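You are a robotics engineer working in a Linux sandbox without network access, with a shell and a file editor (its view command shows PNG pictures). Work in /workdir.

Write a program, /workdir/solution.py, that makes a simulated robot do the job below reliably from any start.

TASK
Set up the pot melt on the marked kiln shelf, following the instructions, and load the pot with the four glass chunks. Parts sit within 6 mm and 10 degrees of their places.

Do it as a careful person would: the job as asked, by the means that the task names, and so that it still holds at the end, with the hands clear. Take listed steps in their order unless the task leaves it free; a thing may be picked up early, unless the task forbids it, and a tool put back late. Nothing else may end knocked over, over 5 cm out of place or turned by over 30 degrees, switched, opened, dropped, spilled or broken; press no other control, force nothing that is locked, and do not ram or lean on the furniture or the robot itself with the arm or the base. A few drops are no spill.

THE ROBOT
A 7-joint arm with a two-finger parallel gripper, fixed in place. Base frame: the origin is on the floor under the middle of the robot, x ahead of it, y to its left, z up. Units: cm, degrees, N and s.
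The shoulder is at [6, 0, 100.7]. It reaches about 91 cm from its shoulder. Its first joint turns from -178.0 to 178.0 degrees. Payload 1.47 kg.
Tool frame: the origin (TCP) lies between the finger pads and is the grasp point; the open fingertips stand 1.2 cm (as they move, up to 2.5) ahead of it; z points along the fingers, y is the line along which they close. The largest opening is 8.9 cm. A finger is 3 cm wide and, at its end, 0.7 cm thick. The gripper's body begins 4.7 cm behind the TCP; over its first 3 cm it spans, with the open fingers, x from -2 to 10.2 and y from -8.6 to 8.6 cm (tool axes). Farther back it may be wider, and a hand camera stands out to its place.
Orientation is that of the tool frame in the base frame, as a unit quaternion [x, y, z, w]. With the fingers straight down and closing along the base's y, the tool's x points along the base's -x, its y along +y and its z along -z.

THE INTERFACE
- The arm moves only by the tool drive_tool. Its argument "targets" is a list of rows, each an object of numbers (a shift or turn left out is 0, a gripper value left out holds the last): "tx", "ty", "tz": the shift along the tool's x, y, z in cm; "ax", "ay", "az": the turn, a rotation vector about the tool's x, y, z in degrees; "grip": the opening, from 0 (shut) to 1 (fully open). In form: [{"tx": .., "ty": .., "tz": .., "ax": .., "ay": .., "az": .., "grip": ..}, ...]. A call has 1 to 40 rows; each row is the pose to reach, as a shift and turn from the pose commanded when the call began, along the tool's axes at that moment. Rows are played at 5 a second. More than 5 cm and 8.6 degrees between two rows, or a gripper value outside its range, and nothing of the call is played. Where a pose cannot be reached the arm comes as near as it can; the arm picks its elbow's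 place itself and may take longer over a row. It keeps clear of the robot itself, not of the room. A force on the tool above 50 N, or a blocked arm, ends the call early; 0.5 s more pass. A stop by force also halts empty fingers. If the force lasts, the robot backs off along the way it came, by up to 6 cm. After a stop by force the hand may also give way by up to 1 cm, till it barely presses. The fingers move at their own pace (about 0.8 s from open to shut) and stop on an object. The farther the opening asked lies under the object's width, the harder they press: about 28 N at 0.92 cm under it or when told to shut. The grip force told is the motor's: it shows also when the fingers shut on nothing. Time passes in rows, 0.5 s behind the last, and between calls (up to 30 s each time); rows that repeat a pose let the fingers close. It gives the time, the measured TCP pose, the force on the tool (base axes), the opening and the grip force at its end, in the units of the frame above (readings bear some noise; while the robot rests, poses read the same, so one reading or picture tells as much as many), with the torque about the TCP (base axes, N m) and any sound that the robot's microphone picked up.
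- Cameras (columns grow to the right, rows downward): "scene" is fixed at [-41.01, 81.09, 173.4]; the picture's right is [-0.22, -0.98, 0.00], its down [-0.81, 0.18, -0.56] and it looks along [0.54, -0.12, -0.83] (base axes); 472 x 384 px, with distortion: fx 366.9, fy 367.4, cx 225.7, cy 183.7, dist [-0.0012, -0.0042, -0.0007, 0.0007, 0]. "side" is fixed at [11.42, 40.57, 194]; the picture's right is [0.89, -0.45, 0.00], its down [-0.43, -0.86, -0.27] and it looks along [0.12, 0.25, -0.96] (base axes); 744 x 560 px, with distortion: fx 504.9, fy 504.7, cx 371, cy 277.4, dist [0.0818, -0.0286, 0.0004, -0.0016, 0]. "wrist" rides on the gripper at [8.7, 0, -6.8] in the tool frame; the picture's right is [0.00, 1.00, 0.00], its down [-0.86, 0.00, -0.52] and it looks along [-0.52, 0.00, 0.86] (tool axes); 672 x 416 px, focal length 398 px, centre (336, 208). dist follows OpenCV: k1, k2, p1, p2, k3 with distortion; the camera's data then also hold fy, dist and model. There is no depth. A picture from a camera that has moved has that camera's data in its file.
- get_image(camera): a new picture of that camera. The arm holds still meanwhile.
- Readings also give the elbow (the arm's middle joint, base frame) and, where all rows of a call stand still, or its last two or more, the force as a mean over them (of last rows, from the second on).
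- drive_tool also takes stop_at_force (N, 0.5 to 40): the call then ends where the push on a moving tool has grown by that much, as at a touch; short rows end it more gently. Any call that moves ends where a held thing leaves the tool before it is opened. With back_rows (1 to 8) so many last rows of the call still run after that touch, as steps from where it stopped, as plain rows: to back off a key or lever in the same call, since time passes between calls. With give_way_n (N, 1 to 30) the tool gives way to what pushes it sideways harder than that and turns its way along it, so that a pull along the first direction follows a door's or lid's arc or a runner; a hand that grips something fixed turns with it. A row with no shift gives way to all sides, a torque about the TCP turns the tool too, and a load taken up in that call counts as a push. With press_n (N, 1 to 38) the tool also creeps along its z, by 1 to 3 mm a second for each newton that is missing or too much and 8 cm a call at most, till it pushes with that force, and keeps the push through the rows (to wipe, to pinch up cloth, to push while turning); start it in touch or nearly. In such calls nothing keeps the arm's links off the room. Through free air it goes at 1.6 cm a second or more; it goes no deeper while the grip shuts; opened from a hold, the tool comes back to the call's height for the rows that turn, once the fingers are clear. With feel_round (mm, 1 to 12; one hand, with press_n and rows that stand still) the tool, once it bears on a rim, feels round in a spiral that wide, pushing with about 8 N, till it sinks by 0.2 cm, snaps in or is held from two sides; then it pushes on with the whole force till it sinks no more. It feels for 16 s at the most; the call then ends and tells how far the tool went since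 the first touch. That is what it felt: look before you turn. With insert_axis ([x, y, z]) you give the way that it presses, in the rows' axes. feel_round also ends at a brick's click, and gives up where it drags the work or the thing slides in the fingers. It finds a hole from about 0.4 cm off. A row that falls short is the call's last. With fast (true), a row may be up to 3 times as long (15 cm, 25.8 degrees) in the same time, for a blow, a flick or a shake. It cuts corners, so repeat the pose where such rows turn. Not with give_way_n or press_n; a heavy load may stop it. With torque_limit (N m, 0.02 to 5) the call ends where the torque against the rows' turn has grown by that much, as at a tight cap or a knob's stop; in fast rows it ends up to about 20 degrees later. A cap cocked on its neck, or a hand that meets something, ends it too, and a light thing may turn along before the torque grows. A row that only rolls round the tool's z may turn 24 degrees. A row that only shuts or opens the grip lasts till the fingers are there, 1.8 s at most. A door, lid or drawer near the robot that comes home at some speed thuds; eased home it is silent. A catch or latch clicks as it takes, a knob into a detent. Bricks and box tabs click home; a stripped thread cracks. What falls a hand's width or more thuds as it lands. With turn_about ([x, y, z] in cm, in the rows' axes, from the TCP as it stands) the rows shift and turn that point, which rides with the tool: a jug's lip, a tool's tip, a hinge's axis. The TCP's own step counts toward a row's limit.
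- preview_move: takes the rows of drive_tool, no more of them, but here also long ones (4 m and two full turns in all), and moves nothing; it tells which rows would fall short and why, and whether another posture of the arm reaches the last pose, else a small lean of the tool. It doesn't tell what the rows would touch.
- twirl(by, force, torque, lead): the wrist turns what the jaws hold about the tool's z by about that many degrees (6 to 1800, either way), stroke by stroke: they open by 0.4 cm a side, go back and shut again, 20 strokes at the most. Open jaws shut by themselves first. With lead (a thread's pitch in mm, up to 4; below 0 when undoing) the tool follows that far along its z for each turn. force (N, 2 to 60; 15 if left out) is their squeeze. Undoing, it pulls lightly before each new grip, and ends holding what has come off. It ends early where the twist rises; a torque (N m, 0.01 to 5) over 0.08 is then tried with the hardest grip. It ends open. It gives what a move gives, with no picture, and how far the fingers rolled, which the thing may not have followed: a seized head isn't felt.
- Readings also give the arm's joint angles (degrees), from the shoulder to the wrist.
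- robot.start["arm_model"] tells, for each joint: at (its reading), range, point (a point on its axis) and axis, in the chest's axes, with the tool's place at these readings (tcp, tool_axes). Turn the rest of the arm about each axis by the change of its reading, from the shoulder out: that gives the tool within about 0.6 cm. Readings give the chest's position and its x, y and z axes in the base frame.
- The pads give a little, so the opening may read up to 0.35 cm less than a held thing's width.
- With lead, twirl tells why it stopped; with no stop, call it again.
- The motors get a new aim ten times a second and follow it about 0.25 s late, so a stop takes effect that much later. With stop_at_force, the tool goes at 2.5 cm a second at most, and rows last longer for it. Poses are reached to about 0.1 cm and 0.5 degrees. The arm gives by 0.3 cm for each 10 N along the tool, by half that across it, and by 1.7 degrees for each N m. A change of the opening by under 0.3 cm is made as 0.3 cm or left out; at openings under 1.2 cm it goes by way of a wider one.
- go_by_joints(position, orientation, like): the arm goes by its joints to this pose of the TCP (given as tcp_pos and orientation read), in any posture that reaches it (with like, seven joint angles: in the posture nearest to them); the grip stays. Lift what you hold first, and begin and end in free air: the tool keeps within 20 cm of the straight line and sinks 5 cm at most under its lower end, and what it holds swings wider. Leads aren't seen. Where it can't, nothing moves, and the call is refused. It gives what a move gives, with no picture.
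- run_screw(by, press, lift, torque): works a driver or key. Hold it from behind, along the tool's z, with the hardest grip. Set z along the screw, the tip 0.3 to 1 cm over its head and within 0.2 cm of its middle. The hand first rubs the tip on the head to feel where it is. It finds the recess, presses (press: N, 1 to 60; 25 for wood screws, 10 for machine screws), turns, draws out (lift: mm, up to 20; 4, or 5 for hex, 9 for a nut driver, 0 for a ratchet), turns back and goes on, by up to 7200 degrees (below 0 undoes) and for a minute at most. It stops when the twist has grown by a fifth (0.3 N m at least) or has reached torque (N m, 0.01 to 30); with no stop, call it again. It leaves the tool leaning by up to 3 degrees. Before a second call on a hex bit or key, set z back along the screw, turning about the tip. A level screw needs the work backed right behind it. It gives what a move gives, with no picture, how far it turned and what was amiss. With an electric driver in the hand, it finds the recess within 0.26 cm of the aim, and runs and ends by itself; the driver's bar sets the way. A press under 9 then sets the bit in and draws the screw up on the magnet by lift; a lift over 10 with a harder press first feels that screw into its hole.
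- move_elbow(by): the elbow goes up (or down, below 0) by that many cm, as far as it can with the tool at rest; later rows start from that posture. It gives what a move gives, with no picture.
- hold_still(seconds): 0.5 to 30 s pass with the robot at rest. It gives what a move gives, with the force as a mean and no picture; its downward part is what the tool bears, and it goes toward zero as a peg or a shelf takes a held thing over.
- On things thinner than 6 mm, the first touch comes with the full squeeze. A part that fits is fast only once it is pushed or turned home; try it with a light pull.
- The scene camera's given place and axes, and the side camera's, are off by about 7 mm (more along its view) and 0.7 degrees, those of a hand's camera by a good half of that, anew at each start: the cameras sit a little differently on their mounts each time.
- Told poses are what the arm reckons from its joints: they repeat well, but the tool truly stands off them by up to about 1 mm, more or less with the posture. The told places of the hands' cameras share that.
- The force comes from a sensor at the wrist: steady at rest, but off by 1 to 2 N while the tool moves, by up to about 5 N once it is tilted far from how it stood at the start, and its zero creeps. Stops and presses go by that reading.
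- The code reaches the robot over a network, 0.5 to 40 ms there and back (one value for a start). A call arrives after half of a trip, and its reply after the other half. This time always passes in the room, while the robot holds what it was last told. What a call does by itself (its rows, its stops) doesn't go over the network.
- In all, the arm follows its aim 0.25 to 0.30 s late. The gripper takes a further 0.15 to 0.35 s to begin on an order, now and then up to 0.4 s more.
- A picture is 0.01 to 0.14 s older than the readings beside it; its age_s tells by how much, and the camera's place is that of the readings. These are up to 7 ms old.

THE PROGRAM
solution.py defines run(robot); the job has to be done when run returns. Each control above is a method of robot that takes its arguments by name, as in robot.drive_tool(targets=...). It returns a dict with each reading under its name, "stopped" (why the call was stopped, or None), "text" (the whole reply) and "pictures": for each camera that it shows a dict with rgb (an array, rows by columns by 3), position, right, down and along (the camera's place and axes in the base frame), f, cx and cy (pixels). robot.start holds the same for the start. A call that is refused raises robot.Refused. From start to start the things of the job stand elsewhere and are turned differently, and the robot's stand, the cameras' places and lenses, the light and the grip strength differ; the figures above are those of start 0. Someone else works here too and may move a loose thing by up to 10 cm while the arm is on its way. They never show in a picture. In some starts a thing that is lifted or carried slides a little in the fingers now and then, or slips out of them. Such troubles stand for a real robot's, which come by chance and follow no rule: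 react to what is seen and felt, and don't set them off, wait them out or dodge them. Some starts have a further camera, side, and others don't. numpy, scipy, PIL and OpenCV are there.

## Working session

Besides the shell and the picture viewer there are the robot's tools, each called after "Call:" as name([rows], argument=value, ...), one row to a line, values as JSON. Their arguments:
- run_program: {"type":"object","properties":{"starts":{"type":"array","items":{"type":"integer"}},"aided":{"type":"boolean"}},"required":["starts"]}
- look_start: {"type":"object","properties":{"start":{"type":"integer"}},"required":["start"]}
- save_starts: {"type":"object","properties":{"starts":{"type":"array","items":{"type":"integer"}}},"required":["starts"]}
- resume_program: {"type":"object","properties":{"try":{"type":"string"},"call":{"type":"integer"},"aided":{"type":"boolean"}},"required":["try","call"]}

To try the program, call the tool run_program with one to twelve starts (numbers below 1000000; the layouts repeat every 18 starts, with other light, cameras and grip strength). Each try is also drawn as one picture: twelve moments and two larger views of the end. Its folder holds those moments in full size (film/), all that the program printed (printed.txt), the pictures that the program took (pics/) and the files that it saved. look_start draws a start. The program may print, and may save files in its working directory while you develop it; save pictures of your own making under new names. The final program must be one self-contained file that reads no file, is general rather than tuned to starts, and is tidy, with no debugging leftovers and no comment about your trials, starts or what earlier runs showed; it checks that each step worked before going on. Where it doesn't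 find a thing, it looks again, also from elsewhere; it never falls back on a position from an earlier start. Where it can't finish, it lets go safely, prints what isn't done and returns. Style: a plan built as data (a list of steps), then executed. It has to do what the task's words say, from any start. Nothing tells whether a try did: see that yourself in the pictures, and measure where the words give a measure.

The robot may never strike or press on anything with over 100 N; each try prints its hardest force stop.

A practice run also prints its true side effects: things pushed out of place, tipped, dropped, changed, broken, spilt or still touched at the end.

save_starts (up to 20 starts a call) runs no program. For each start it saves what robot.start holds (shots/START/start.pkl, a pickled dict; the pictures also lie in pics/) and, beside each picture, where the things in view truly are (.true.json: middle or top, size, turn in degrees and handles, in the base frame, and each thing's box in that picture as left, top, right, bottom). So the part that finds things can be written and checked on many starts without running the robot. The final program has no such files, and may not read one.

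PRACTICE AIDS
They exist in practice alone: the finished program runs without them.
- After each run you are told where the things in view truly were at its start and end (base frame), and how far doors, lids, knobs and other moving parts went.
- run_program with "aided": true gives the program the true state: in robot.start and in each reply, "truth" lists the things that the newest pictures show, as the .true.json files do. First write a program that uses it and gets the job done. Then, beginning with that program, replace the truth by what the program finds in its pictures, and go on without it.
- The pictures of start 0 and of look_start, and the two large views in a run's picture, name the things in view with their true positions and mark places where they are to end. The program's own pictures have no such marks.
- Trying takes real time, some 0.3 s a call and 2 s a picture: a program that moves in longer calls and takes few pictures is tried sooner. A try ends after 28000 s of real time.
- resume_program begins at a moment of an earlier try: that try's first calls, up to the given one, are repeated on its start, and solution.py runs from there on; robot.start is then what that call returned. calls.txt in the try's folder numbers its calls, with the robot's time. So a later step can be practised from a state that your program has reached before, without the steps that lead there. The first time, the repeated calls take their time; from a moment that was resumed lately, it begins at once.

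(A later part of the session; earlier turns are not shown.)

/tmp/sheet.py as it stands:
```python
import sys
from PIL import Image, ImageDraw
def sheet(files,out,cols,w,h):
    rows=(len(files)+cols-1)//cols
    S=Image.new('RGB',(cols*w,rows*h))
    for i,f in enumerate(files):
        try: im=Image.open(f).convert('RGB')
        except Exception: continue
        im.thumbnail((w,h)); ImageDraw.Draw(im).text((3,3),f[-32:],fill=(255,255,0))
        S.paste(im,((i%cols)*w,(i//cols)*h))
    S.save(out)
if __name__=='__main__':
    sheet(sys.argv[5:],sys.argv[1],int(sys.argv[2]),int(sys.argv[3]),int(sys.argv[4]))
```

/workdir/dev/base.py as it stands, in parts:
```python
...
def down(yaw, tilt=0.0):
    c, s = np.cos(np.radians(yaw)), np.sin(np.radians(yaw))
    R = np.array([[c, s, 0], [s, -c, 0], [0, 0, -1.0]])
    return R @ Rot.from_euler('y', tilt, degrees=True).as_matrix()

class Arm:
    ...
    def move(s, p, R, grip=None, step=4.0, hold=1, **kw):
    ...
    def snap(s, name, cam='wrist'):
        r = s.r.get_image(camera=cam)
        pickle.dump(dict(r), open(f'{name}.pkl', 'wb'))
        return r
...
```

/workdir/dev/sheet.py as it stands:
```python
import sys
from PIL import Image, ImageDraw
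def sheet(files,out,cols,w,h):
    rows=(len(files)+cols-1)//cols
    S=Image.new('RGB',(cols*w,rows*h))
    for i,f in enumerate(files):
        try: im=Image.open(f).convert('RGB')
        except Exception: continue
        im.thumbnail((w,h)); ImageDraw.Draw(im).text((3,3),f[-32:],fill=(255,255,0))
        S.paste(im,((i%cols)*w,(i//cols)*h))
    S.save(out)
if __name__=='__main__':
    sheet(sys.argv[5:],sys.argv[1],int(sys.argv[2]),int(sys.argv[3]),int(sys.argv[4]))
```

View /tmp/a.png

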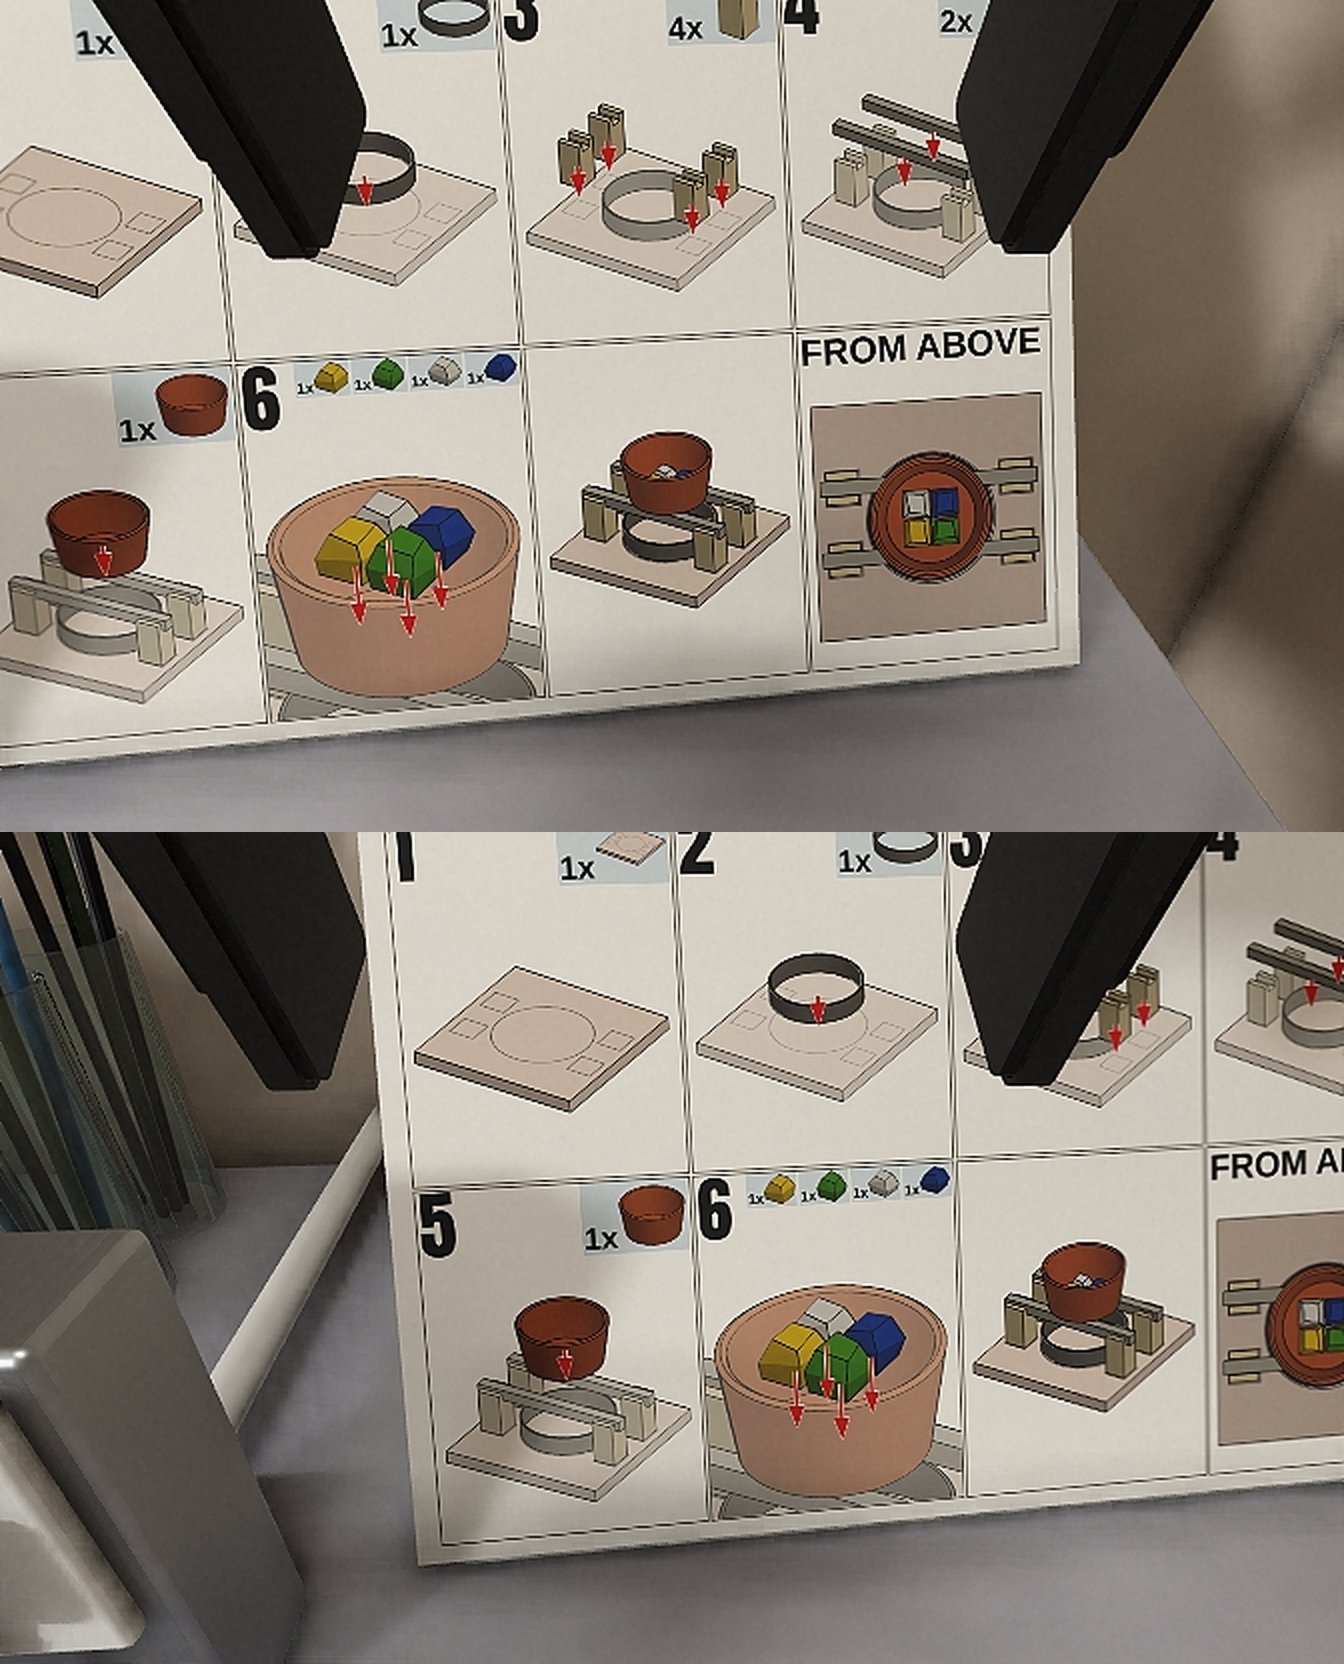

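View /tmp/b.png

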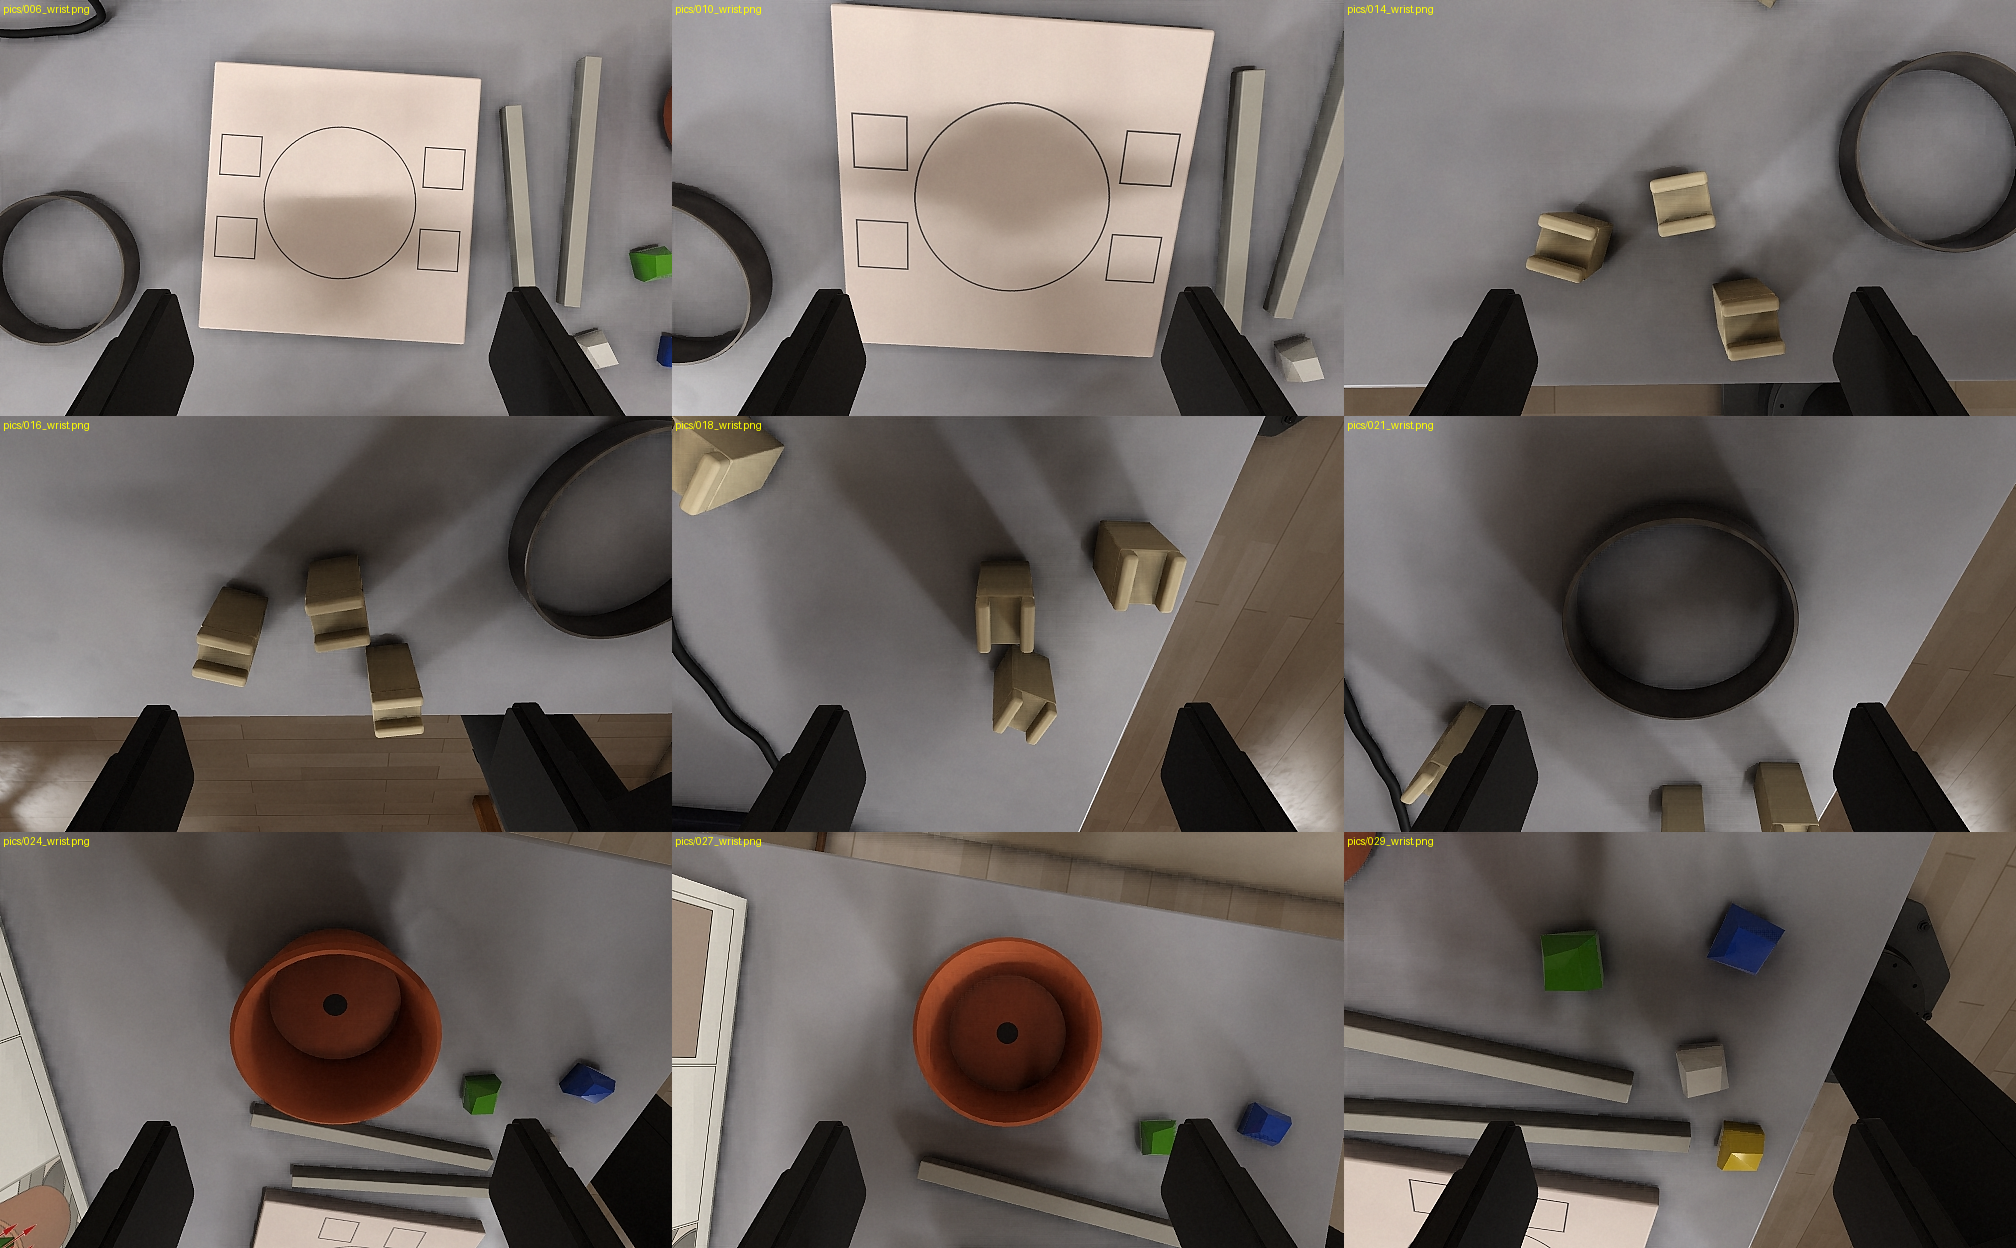

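```bash
cd /workdir; python3 -c "
import pickle,numpy as np
for i in range(18):
    s=pickle.load(open(f'shots/{i}/start.pkl','rb'))
    print(i,[(c,p['position'].round(0).tolist(),p['along'].round(2).tolist(),round(np.linalg.norm(p['position']-[6,0,100.7])),p['f']) for c,p in s['pictures'].items() if c!='wrist'])
"; head -c 2500 runs/003_start10/printed.txt | tail -c 900
```

```text
0 [('scene', [-41.0, 81.0, 173.0], [0.54, -0.12, -0.83], 119, 366.9), ('side', [11.0, 41.0, 194.0], [0.12, 0.25, -0.96], 102, 504.9)]
1 [('scene', [78.0, -31.0, 149.0], [-0.29, 0.67, -0.69], 92, 354.8), ('side', [27.0, 62.0, 198.0], [0.07, -0.08, -0.99], 117, 331.3)]
2 [('scene', [43.0, -43.0, 112.0], [-0.02, 0.93, -0.36], 58, 385.9), ('side', [-29.0, 67.0, 221.0], [0.37, -0.04, -0.93], 142, 629.3)]
3 [('scene', [43.0, -9.0, 163.0], [-0.01, 0.6, -0.8], 73, 343.0), ('side', [22.0, 61.0, 231.0], [0.04, 0.06, -1.0], 145, 651.7)]
4 [('scene', [-56.0, 102.0, 142.0], [0.71, -0.42, -0.57], 126, 465.2), ('side', [-83.0, 48.0, 121.0], [0.94, 0.13, -0.32], 103, 571.2)]
5 [('scene', [65.0, 7.0, 176.0], [-0.22, 0.45, -0.86], 95, 295.4), ('side', [-7.0, 38.0, 191.0], [0.27, 0.3, -0.91], 99, 524.3)]
6 [('scene', [35.0, -47.0, 188.0], [-0.03, 0.66, -0.75], 104, 494.3), ('side', [20.0, 50.0, 200.0], [0.02, -0.02, -1.0], 112, 397.9)]
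7 [('scene', [53.0, -11.0, 169.0], [-0.12, 0.55, -0.82], 83, 332.9), ('side', [47.0, 51.0, 195.0], [-0.14, -0.01, -0.99], 115, 482.9)]
8 [('scene', [39.0, -30.0, 146.0], [-0.01, 0.78, -0.62], 64, 386.4), ('side', [2.0, 44.0, 194.0], [0.2, 0.19, -0.96], 103, 465.4)]
9 [('scene', [-69.0, 86.0, 148.0], [0.8, -0.14, -0.58], 124, 468.3), ('side', [12.0, 59.0, 200.0], [0.1, 0.01, -0.99], 116, 537.7)]
10 [('scene', [50.0, -37.0, 141.0], [-0.18, 0.77, -0.62], 70, 399.1), ('side', [41.0, 54.0, 195.0], [-0.16, -0.09, -0.98], 114, 401.6)]
11 [('scene', [40.0, -3.0, 171.0], [-0.0, 0.55, -0.83], 78, 351.0), ('side', [10.0, 17.0, 222.0], [0.13, 0.32, -0.94], 122, 630.3)]
12 [('scene', [-71.0, 55.0, 143.0], [0.85, 0.11, -0.52], 104, 313.1), ('side', [25.0, 35.0, 231.0], [0.02, 0.17, -0.99], 137, 644.1)]
13 [('scene', [-41.0, 94.0, 169.0], [0.53, -0.2, -0.82], 125, 353.6), ('side', [-9.0, 48.0, 190.0], [0.28, 0.15, -0.95], 103, 461.2)]
14 [('scene', [77.0, -9.0, 156.0], [-0.31, 0.58, -0.75], 91, 314.1), ('side', [-18.0, 56.0, 222.0], [0.36, 0.02, -0.93], 136, 665.4)]
15 [('scene', [38.0, -27.0, 159.0], [0.08, 0.64, -0.76], 72, 365.7), ('side', [22.0, 94.0, 227.0], [0.03, -0.29, -0.96], 158, 571.2)]
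16 [('scene', [-60.0, 75.0, 151.0], [0.77, -0.11, -0.63], 112, 387.5), ('side', [11.0, 30.0, 191.0], [0.14, 0.25, -0.96], 95, 482.4)]
17 [('scene', [42.0, -43.0, 145.0], [-0.09, 0.75, -0.66], 72, 388.9), ('side', [-11.0, 19.0, 225.0], [0.23, 0.22, -0.95], 127, 633.3)]
33.0, 'tilt': 0, 'foot_top_z': [68.5, 70.6]}, {'name': 'yellow glass chunk', 'centre': [36.3, 13.6, 69.5], 'size': [2.2, 2.2, 1.9], 'yaw': 137.0, 'tilt': 0, 'foot_top_z': [68.5, 70.4]}, {'name': 'glass kiln plug', 'centre': [35.3, 56.2, 79.5], 'size': [3.6, 4.0, 4.3], 'yaw': -45.0, 'tilt': 90, 'foot_top_z': [77.5, 81.5]}, {'name': 'leaflet', 'centre': [68.4, 47.8, 81.8], 'size': [42.0, 19.3, 26.5], 'yaw': -42.0, 'tilt': 0, 'foot_top_z': [68.5, 95.0]}]
move [ 32.  30. 100.] -> [32.01, 30.0, 99.97] rot err 0.38 [43.8, -15.1, 4.7, 127.2, 1.5, 67.9, -87.1] None 2.0 []
time_s: 2.0
tcp_pos: [32.01, 30.0, 99.97]
orientation: [0.385, 0.923, 0.001, -0.002]
ft_force: [0.4, 0.1, 0.1]
ft_torque: [0.0, 0.08, -0.01]
opening: 8.88
grasp_force: 0.1
joint angles: [43.8, -15.1, 4.7, 127.2, 1.5, 67.9, -87.1]
elbow: [3.78, -1.5, 130.4]
joints allow a turn about the tool's z of: [270.0, -90.0]
chest position
```

```bash
cd /workdir; cat dev/base.py > solution.py; cat >> solution.py <<'E'

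def run(robot):
    a = Arm(robot)
    a.move([43, -5, 92], down(90))
    a.snap('a', 'scene')
    for g in (0.5, 0.3, 0.13, 0.0):
        a.move([43, -5, 92], down(90), grip=g, hold=3); print(g, a.last['opening'], a.last['grasp_force'])
        a.snap('b', 'scene'); a.snap('w%d' % (g * 100))
    a.move([43, -5, 92], down(0), grip=0.3); a.snap('c', 'scene')
    a.move([43, -5, 92], down(-90), grip=0.3); a.snap('d', 'scene')
    a.move([31, 46, 92], down(-45), grip=1)
    for g in (1, 0.7, 0.5, 0.4, 0.3, 0.2, 0.13, 0.0):
        a.move([31, 46, 72.5], down(-45), grip=g, hold=3)
        a.move([31, 46, 68.5], down(-45), step=0.2, stop_at_force=3)
        r = a.last
        print('TOUCH', g, r['opening'], r['tcp_pos'], r['ft_force'], r['stopped'])
        r = robot.hold_still(seconds=0.5); print(r['tcp_pos'], r['ft_force'])
    print(a.last['text'])
    a.move([31, 46, 82.5], down(-45))
E
```

```text
(no output)
```

Call:
run_program(starts=[2], aided=true)

```text
start 2: the program ran to its end; ended at 62 s after 44 calls; force stops 0; side effects: none; picture: runs/004_start2/film.png
truly, at the start (base frame, cm): marked kiln shelf middle [46.6, 48.2, 69.2], turned -60.0 degrees; steel ring middle [9.2, 77.3, 69.6], turned 39.0 degrees; notched kiln post middle [34.7, 59.3, 71.0], turned -76.0 degrees; notched kiln post middle [17.7, 56.5, 71.0], turned -19.0 degrees; notched kiln post middle [27.4, 63.2, 71.0], turned -59.0 degrees; notched kiln post middle [26.1, 56.9, 71.0], turned -54.0 degrees; ceramic bar middle [61.8, 38.9, 69.1], turned 49.0 degrees; ceramic bar middle [63.1, 33.4, 69.1], turned 51.0 degrees; clay melt pot middle [70.1, 20.2, 71.3], turned 51.0 degrees; blue glass chunk middle [51.0, 23.8, 69.5], turned -69.0 degrees; white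 glass chunk middle [61.0, 15.8, 69.4], turned -64.0 degrees; green glass chunk middle [66.4, 29.3, 69.5], turned -25.0 degrees; yellow glass chunk middle [43.4, 29.6, 69.5], turned -16.0 degrees
truly, at the end (base frame, cm): marked kiln shelf middle [46.6, 48.2, 69.2], turned -60.0 degrees; steel ring middle [9.2, 77.3, 69.6], turned 39.0 degrees; notched kiln post middle [34.7, 59.3, 71.0], turned -76.0 degrees; notched kiln post middle [17.7, 56.5, 71.0], turned -19.0 degrees; notched kiln post middle [27.4, 63.2, 71.0], turned -59.0 degrees; notched kiln post middle [26.1, 56.9, 71.0], turned -54.0 degrees; ceramic bar middle [61.8, 38.9, 69.1], turned 49.0 degrees; ceramic bar middle [63.1, 33.4, 69.1], turned 51.0 degrees; clay melt pot middle [70.1, 20.2, 71.3], turned 51.0 degrees; blue glass chunk middle [51.0, 23.8, 69.5], turned -69.0 degrees; white glass chunk middle [61.0, 15.8, 69.4], turned -64.0 degrees; green glass chunk middle [66.4, 29.3, 69.5], turned -25.0 degrees; yellow glass chunk middle [43.4, 29.6, 69.5], turned -16.0 degrees; glass kiln plug middle [45.9, 66.8, 79.5], turned -45.0 degrees; glass kiln cord middle [29.8, 76.2, 69.7]
18 [27.9, 39.7, 34.4, 113.7, -36.3, 37.6, 131.0] None 47.5 []
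move [31.  46.  68.5] -> [31.07, 45.92, 71.03] rot err 0.18 [29.1, 41.4, 32.8, 113.4, -37.4, 36.1, 131.8] stopped in row 9: the force on the tool changed by as much as was asked; the commanded pose now lies on the row's line, as far along as the tool got 49.9 []
TOUCH 0.2 1.79 [31.07, 45.92, 71.03] [0.0, 0.1, 0.3] stopped in row 9: the force on the tool changed by as much as was asked; the commanded pose now lies on the row's line, as far along as the tool got
[31.08, 45.92, 71.03] [-0.1, 0.0, -0.1]
move [31.  46.  72.5] -> [31.02, 46.03, 72.47] rot err 0.18 [28.3, 39.6, 34.1, 113.7, -35.9, 37.5, 130.9] None 52.2 []
move [31.  46.  68.5] -> [30.96, 46.02, 71.03] rot err 0.18 [29.5, 41.3, 32.5, 113.3, -37.1, 36.1, 131.7] stopped in row 9: the force on the tool changed by as much as was asked; the commanded pose now lies on the row's line, as far along as the tool got 54.6 []
TOUCH 0.13 1.22 [30.96, 46.02, 71.03] [-0.1, -0.2, 0.3] stopped in row 9: the force on the tool changed by as much as was asked; the commanded pose now lies on the row's line, as far along as the tool got
[30.96, 46.02, 71.03] [0.1, 0.1, 0.0]
move [31.  46.  72.5] -> [31.02, 45.97, 72.47] rot err 0.33 [28.5, 39.5, 33.8, 113.8, -35.6, 37.4, 130.2] None 57.0 []
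move [31.  46.  68.5] -> [30.97, 46.02, 70.94] rot err 0.33 [29.8, 41.3, 32.1, 113.3, -36.8, 35.9, 131.0] stopped in row 10: the force on the tool changed by as much as was asked; the commanded pose now lies on the row's line, as far along as the tool got 59.5 []
TOUCH 0.0 0.0 [30.97, 46.02, 70.94] [0.0, 0.0, 0.3] stopped in row 10: the force on the tool changed by as much as was asked; the commanded pose now lies on the row's line, as far along as the tool got
[30.97, 46.02, 70.94] [0.0, 0.1, 0.0]
time_s: 59.5
tcp_pos: [30.97, 46.02, 70.94]
orientation: [0.925, -0.38, 0.0, 0.0]
ft_force: [0.0, 0.0, 0.3]
ft_torque: [-0.02, 0.0, 0.0]
opening: 0.0
grasp_force: 20.3
joint angles: [29.8, 41.3, 32.1, 113.3, -36.8, 35.9, 131.0]
elbow: [24.3, 13.7, 119.79]
joints allow a turn about the tool's z of: [100.0, -320.0]
chest position: [0.01, 0.01, 100.71]
chest axes: [[1.0, 0.0, 0.0], [0.0, 1.0, 0.0], [0.0, 0.0, 1.0]]
stopped in row 10: the force on the tool changed by as much as was asked; the commanded pose now lies on the row's line, as far along as the tool got
move [31.  46.  82.5] -> [31.07, 45.96, 82.56] rot err 0.31 [23.1, 26.8, 41.3, 114.2, -23.9, 47.4, 123.1] None 61.8 []
```

```bash
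cd /workdir/runs/004_start2; grep -A1 TOUCH printed.txt | cut -c1-90; grep -E '^0\.' printed.txt; ls pics/*png; python3 - <<'E'
from PIL import Image
import glob
fs=sorted(glob.glob('pics/*scene.png'))[1:]
S=Image.new('RGB',(4*500,2*700))
for i,f in enumerate(fs):
    S.paste(Image.open(f).crop((140,0,340,280)).resize((500,700),Image.LANCZOS),((i%4)*500,(i//4)*700))
S.save('/tmp/a.png')
E
```

```text
TOUCH 1 8.89 [31.06, 46.01, 71.12] [-0.1, -0.3, 0.6] stopped in row 9: the force on the to
[31.06, 46.01, 71.13] [0.2, -0.1, 0.6]
--
TOUCH 0.7 6.19 [30.93, 46.03, 70.58] [-0.1, -0.4, 0.5] stopped in row 12: the force on the
[30.94, 46.03, 70.58] [0.0, -0.1, 0.3]
--
TOUCH 0.5 4.48 [31.04, 45.93, 70.86] [-0.1, -0.2, 0.3] stopped in row 10: the force on the
[31.05, 45.93, 70.86] [-0.1, -0.1, -0.1]
--
TOUCH 0.4 3.61 [30.91, 46.03, 70.94] [-0.1, 0.0, 0.3] stopped in row 10: the force on the 
[30.91, 46.03, 70.94] [0.0, 0.0, -0.1]
--
TOUCH 0.3 2.7 [30.99, 46.03, 71.01] [0.1, 0.0, 0.1] stopped in row 9: the force on the too
[30.99, 46.04, 71.01] [-0.1, 0.1, -0.1]
--
TOUCH 0.2 1.79 [31.07, 45.92, 71.03] [0.0, 0.1, 0.3] stopped in row 9: the force on the to
[31.08, 45.92, 71.03] [-0.1, 0.0, -0.1]
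--
TOUCH 0.13 1.22 [30.96, 46.02, 71.03] [-0.1, -0.2, 0.3] stopped in row 9: the force on the
[30.96, 46.02, 71.03] [0.1, 0.1, 0.0]
--
TOUCH 0.0 0.0 [30.97, 46.02, 70.94] [0.0, 0.0, 0.3] stopped in row 10: the force on the to
[30.97, 46.02, 70.94] [0.0, 0.1, 0.0]
0.5 4.41 0.0
0.3 2.58 0.1
0.13 1.1 0.1
0.0 0.0 19.6
pics/000_scene.png
pics/000_side.png
pics/000_wrist.png
pics/002_scene.png
pics/004_scene.png
pics/005_wrist.png
pics/007_scene.png
pics/008_wrist.png
pics/010_scene.png
pics/011_wrist.png
pics/013_scene.png
pics/014_wrist.png
pics/016_scene.png
pics/018_scene.png
```

View /tmp/a.png

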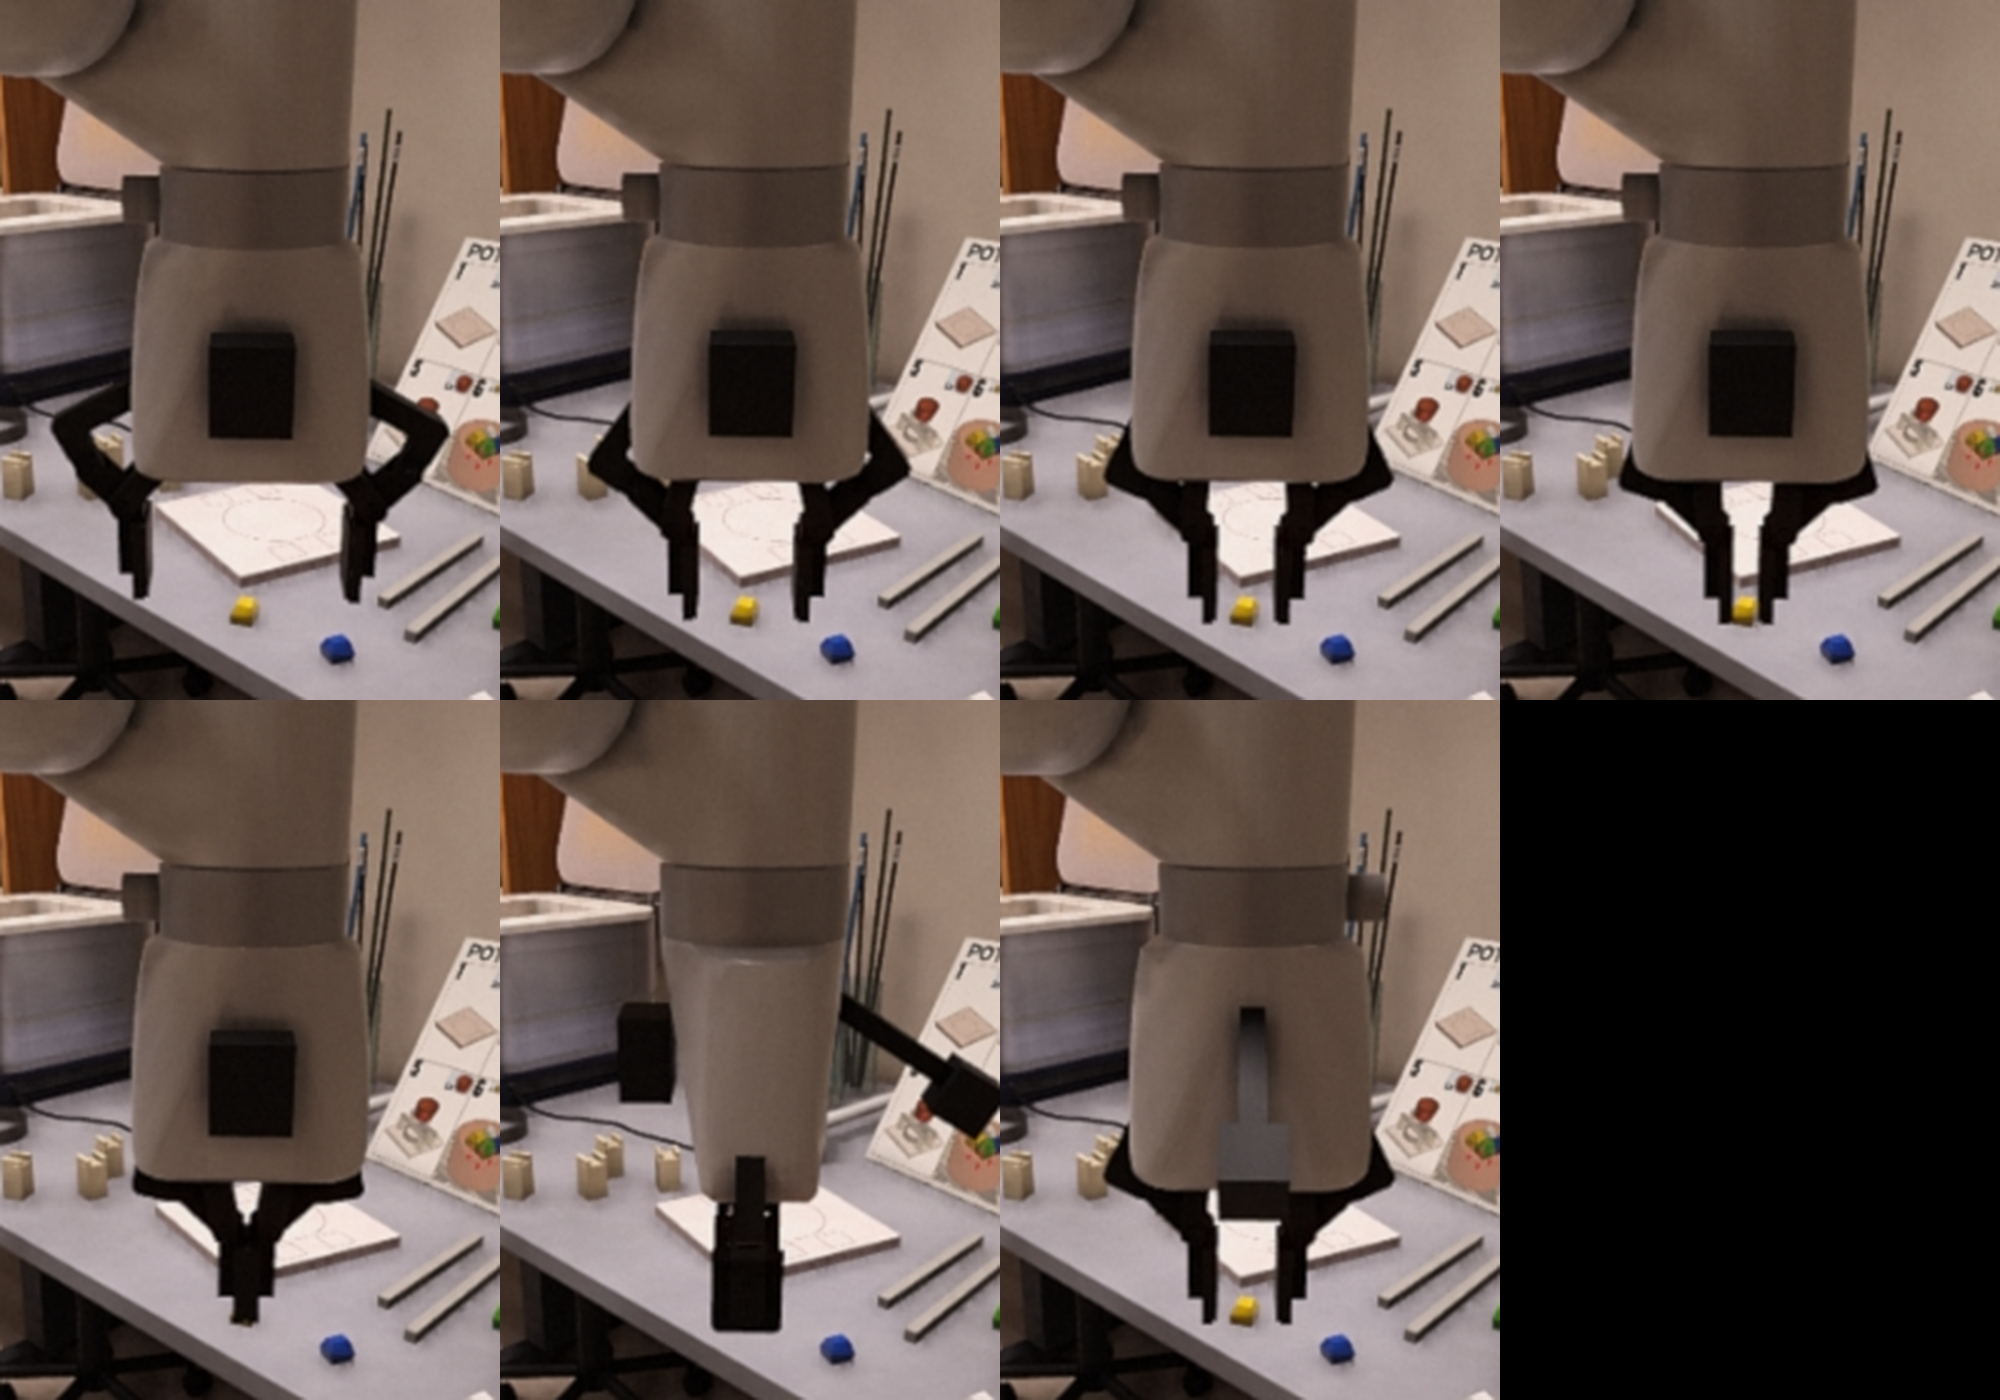

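```bash
cd /workdir/runs/003_start10; python3 - <<'E'
from PIL import Image
S=Image.new('RGB',(1800,1200))
def c(f,b,pos,sz=(600,600)): S.paste(Image.open('pics/'+f).crop(b).resize(sz,Image.BICUBIC),pos)
c('014_wrist.png',(290,155,390,255),(0,0))
c('018_wrist.png',(280,135,400,255),(600,0))
c('018_wrist.png',(405,90,525,210),(1200,0))
c('029_wrist.png',(175,75,285,185),(0,600))
c('029_wrist.png',(345,55,455,165),(600,600))
c('029_wrist.png',(300,200,450,350),(1200,600))
S.save('/tmp/a.png')
E
cd ../004_start2;  python3 ../../dev/sheet.py /tmp/b.png 2 672 416 pics/0{05,08,11,14}_wrist.png
```

```text
(no output)
```

View /tmp/a.png

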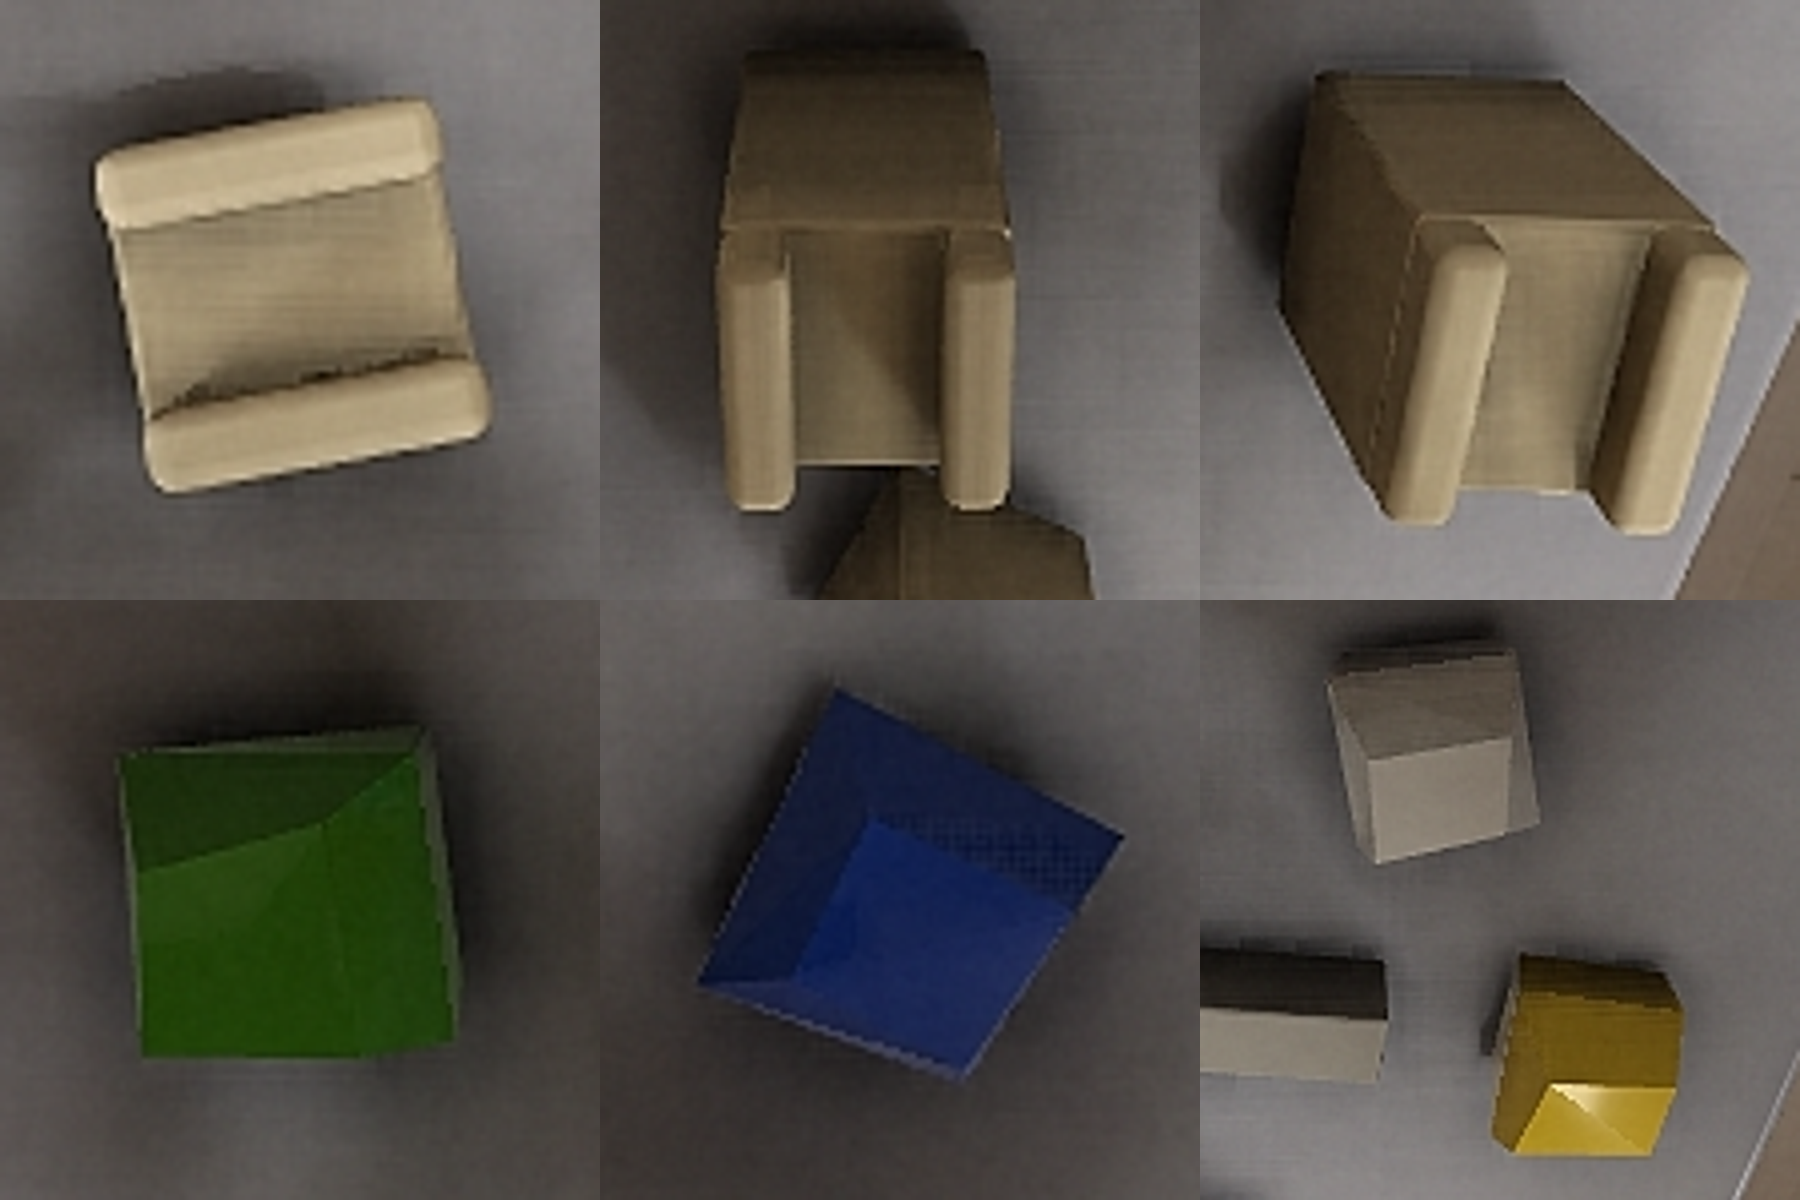

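View /tmp/b.png

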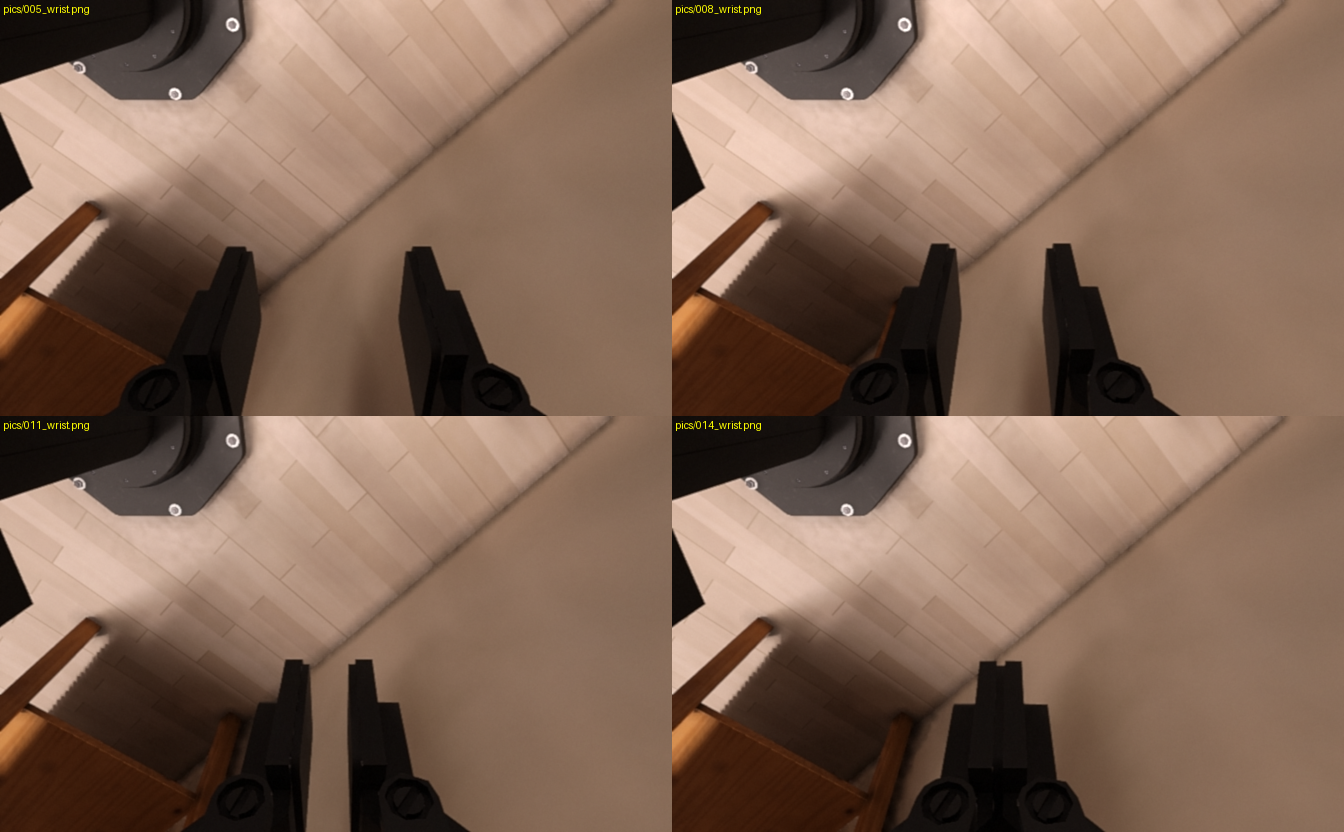

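```bash
cd /workdir; cat dev/base.py > solution.py; cat >> solution.py <<'E'

def run(robot):
    a = Arm(robot)
    T = {}
    log = []
    def note(r):
        for t in r.get('truth', []):
            if 'foot_top_z' in t: T[(t['name'], tuple(t['centre']))] = t
    def snap(tag):
        r = robot.get_image(camera='wrist'); note(r)
        log.append(dict(tag=tag, pic=r['pictures']['wrist'], truth=r['truth'], state={k: a.last[k] for k in ('tcp_pos', 'orientation', 'opening', 'joint angles')}))
    def get(n): return [t for t in T.values() if n in t['name']]
    def go(target, dist, yaw, tilt, grip=None):
        R = down(yaw, tilt)
        p = np.array(target) - R @ np.array([-0.516, 0, 0.8566]) * dist - R @ np.array([8.7, 0, -6.8])
        cur = np.degrees(np.arctan2(a.R[1, 0], a.R[0, 0]))
        if abs((yaw - cur + 180) % 360 - 180) > 130 or abs(yaw - cur) > 170:
            a.move((a.p + p) / 2, down((a.yaw + yaw) / 2))
        a.move(p, R, grip=grip, hold=2); a.yaw = yaw
    note(robot.start)
    sh = np.array(get('shelf')[0]['centre']) + [0, 0, 0.7]
    a.move([*a.p[:2], 103], down(150)); a.yaw = 150
    for az in (60, 40, 20):
        c = np.array([np.cos(np.radians(az)), np.sin(np.radians(az)), 0])
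        go(c * 60 + [0, 0, 68.5], 44, az, 25); snap('survey')
    for yaw, tilt, dist, g in ((45, 25, 28, 1), (-45, 0, 27, 0.5), (-115, 0, 27, 0.3), (-45, 20, 28, 0.0), (45, 0, 27, 1), (135, 0, 27, 0.5), (190, 0, 30, 1)):
        go(sh, dist, yaw, tilt, g); snap('shelf')
    def close(name, h, yawf, dist=19):
        for t in get(name):
            c = np.array(t['centre']); c[2] = 68.5 + h
            yaw = yawf(t)
            a.move([*a.p[:2], max(a.p[2], 88)], down(a.yaw))
            a.move([*c[:2], 88], down((a.yaw + yaw) / 2)); a.move([*c[:2], 88], down(yaw)); a.yaw = yaw
            a.move(c + [0, 0, dist - 7] + down(yaw) @ [-1.0, 0, 0], down(yaw), hold=2); snap(name)
    close('ring', 2, lambda t: 160)
    close('post', 5, lambda t: t['yaw'] % 180 + (0 if t['centre'][0] > 22 else -180), 17)
    close('pot', 5, lambda t: -45)
    close('bar', 1, lambda t: (t['yaw'] + 90) % 180 - 90)
    close('chunk', 1, lambda t: -30, 16)
    a.move([*a.p[:2], 92], a.R)
    pickle.dump(dict(log=log, T=list(T.values())), open('data.pkl', 'wb'))
E
```

```text
(no output)
```

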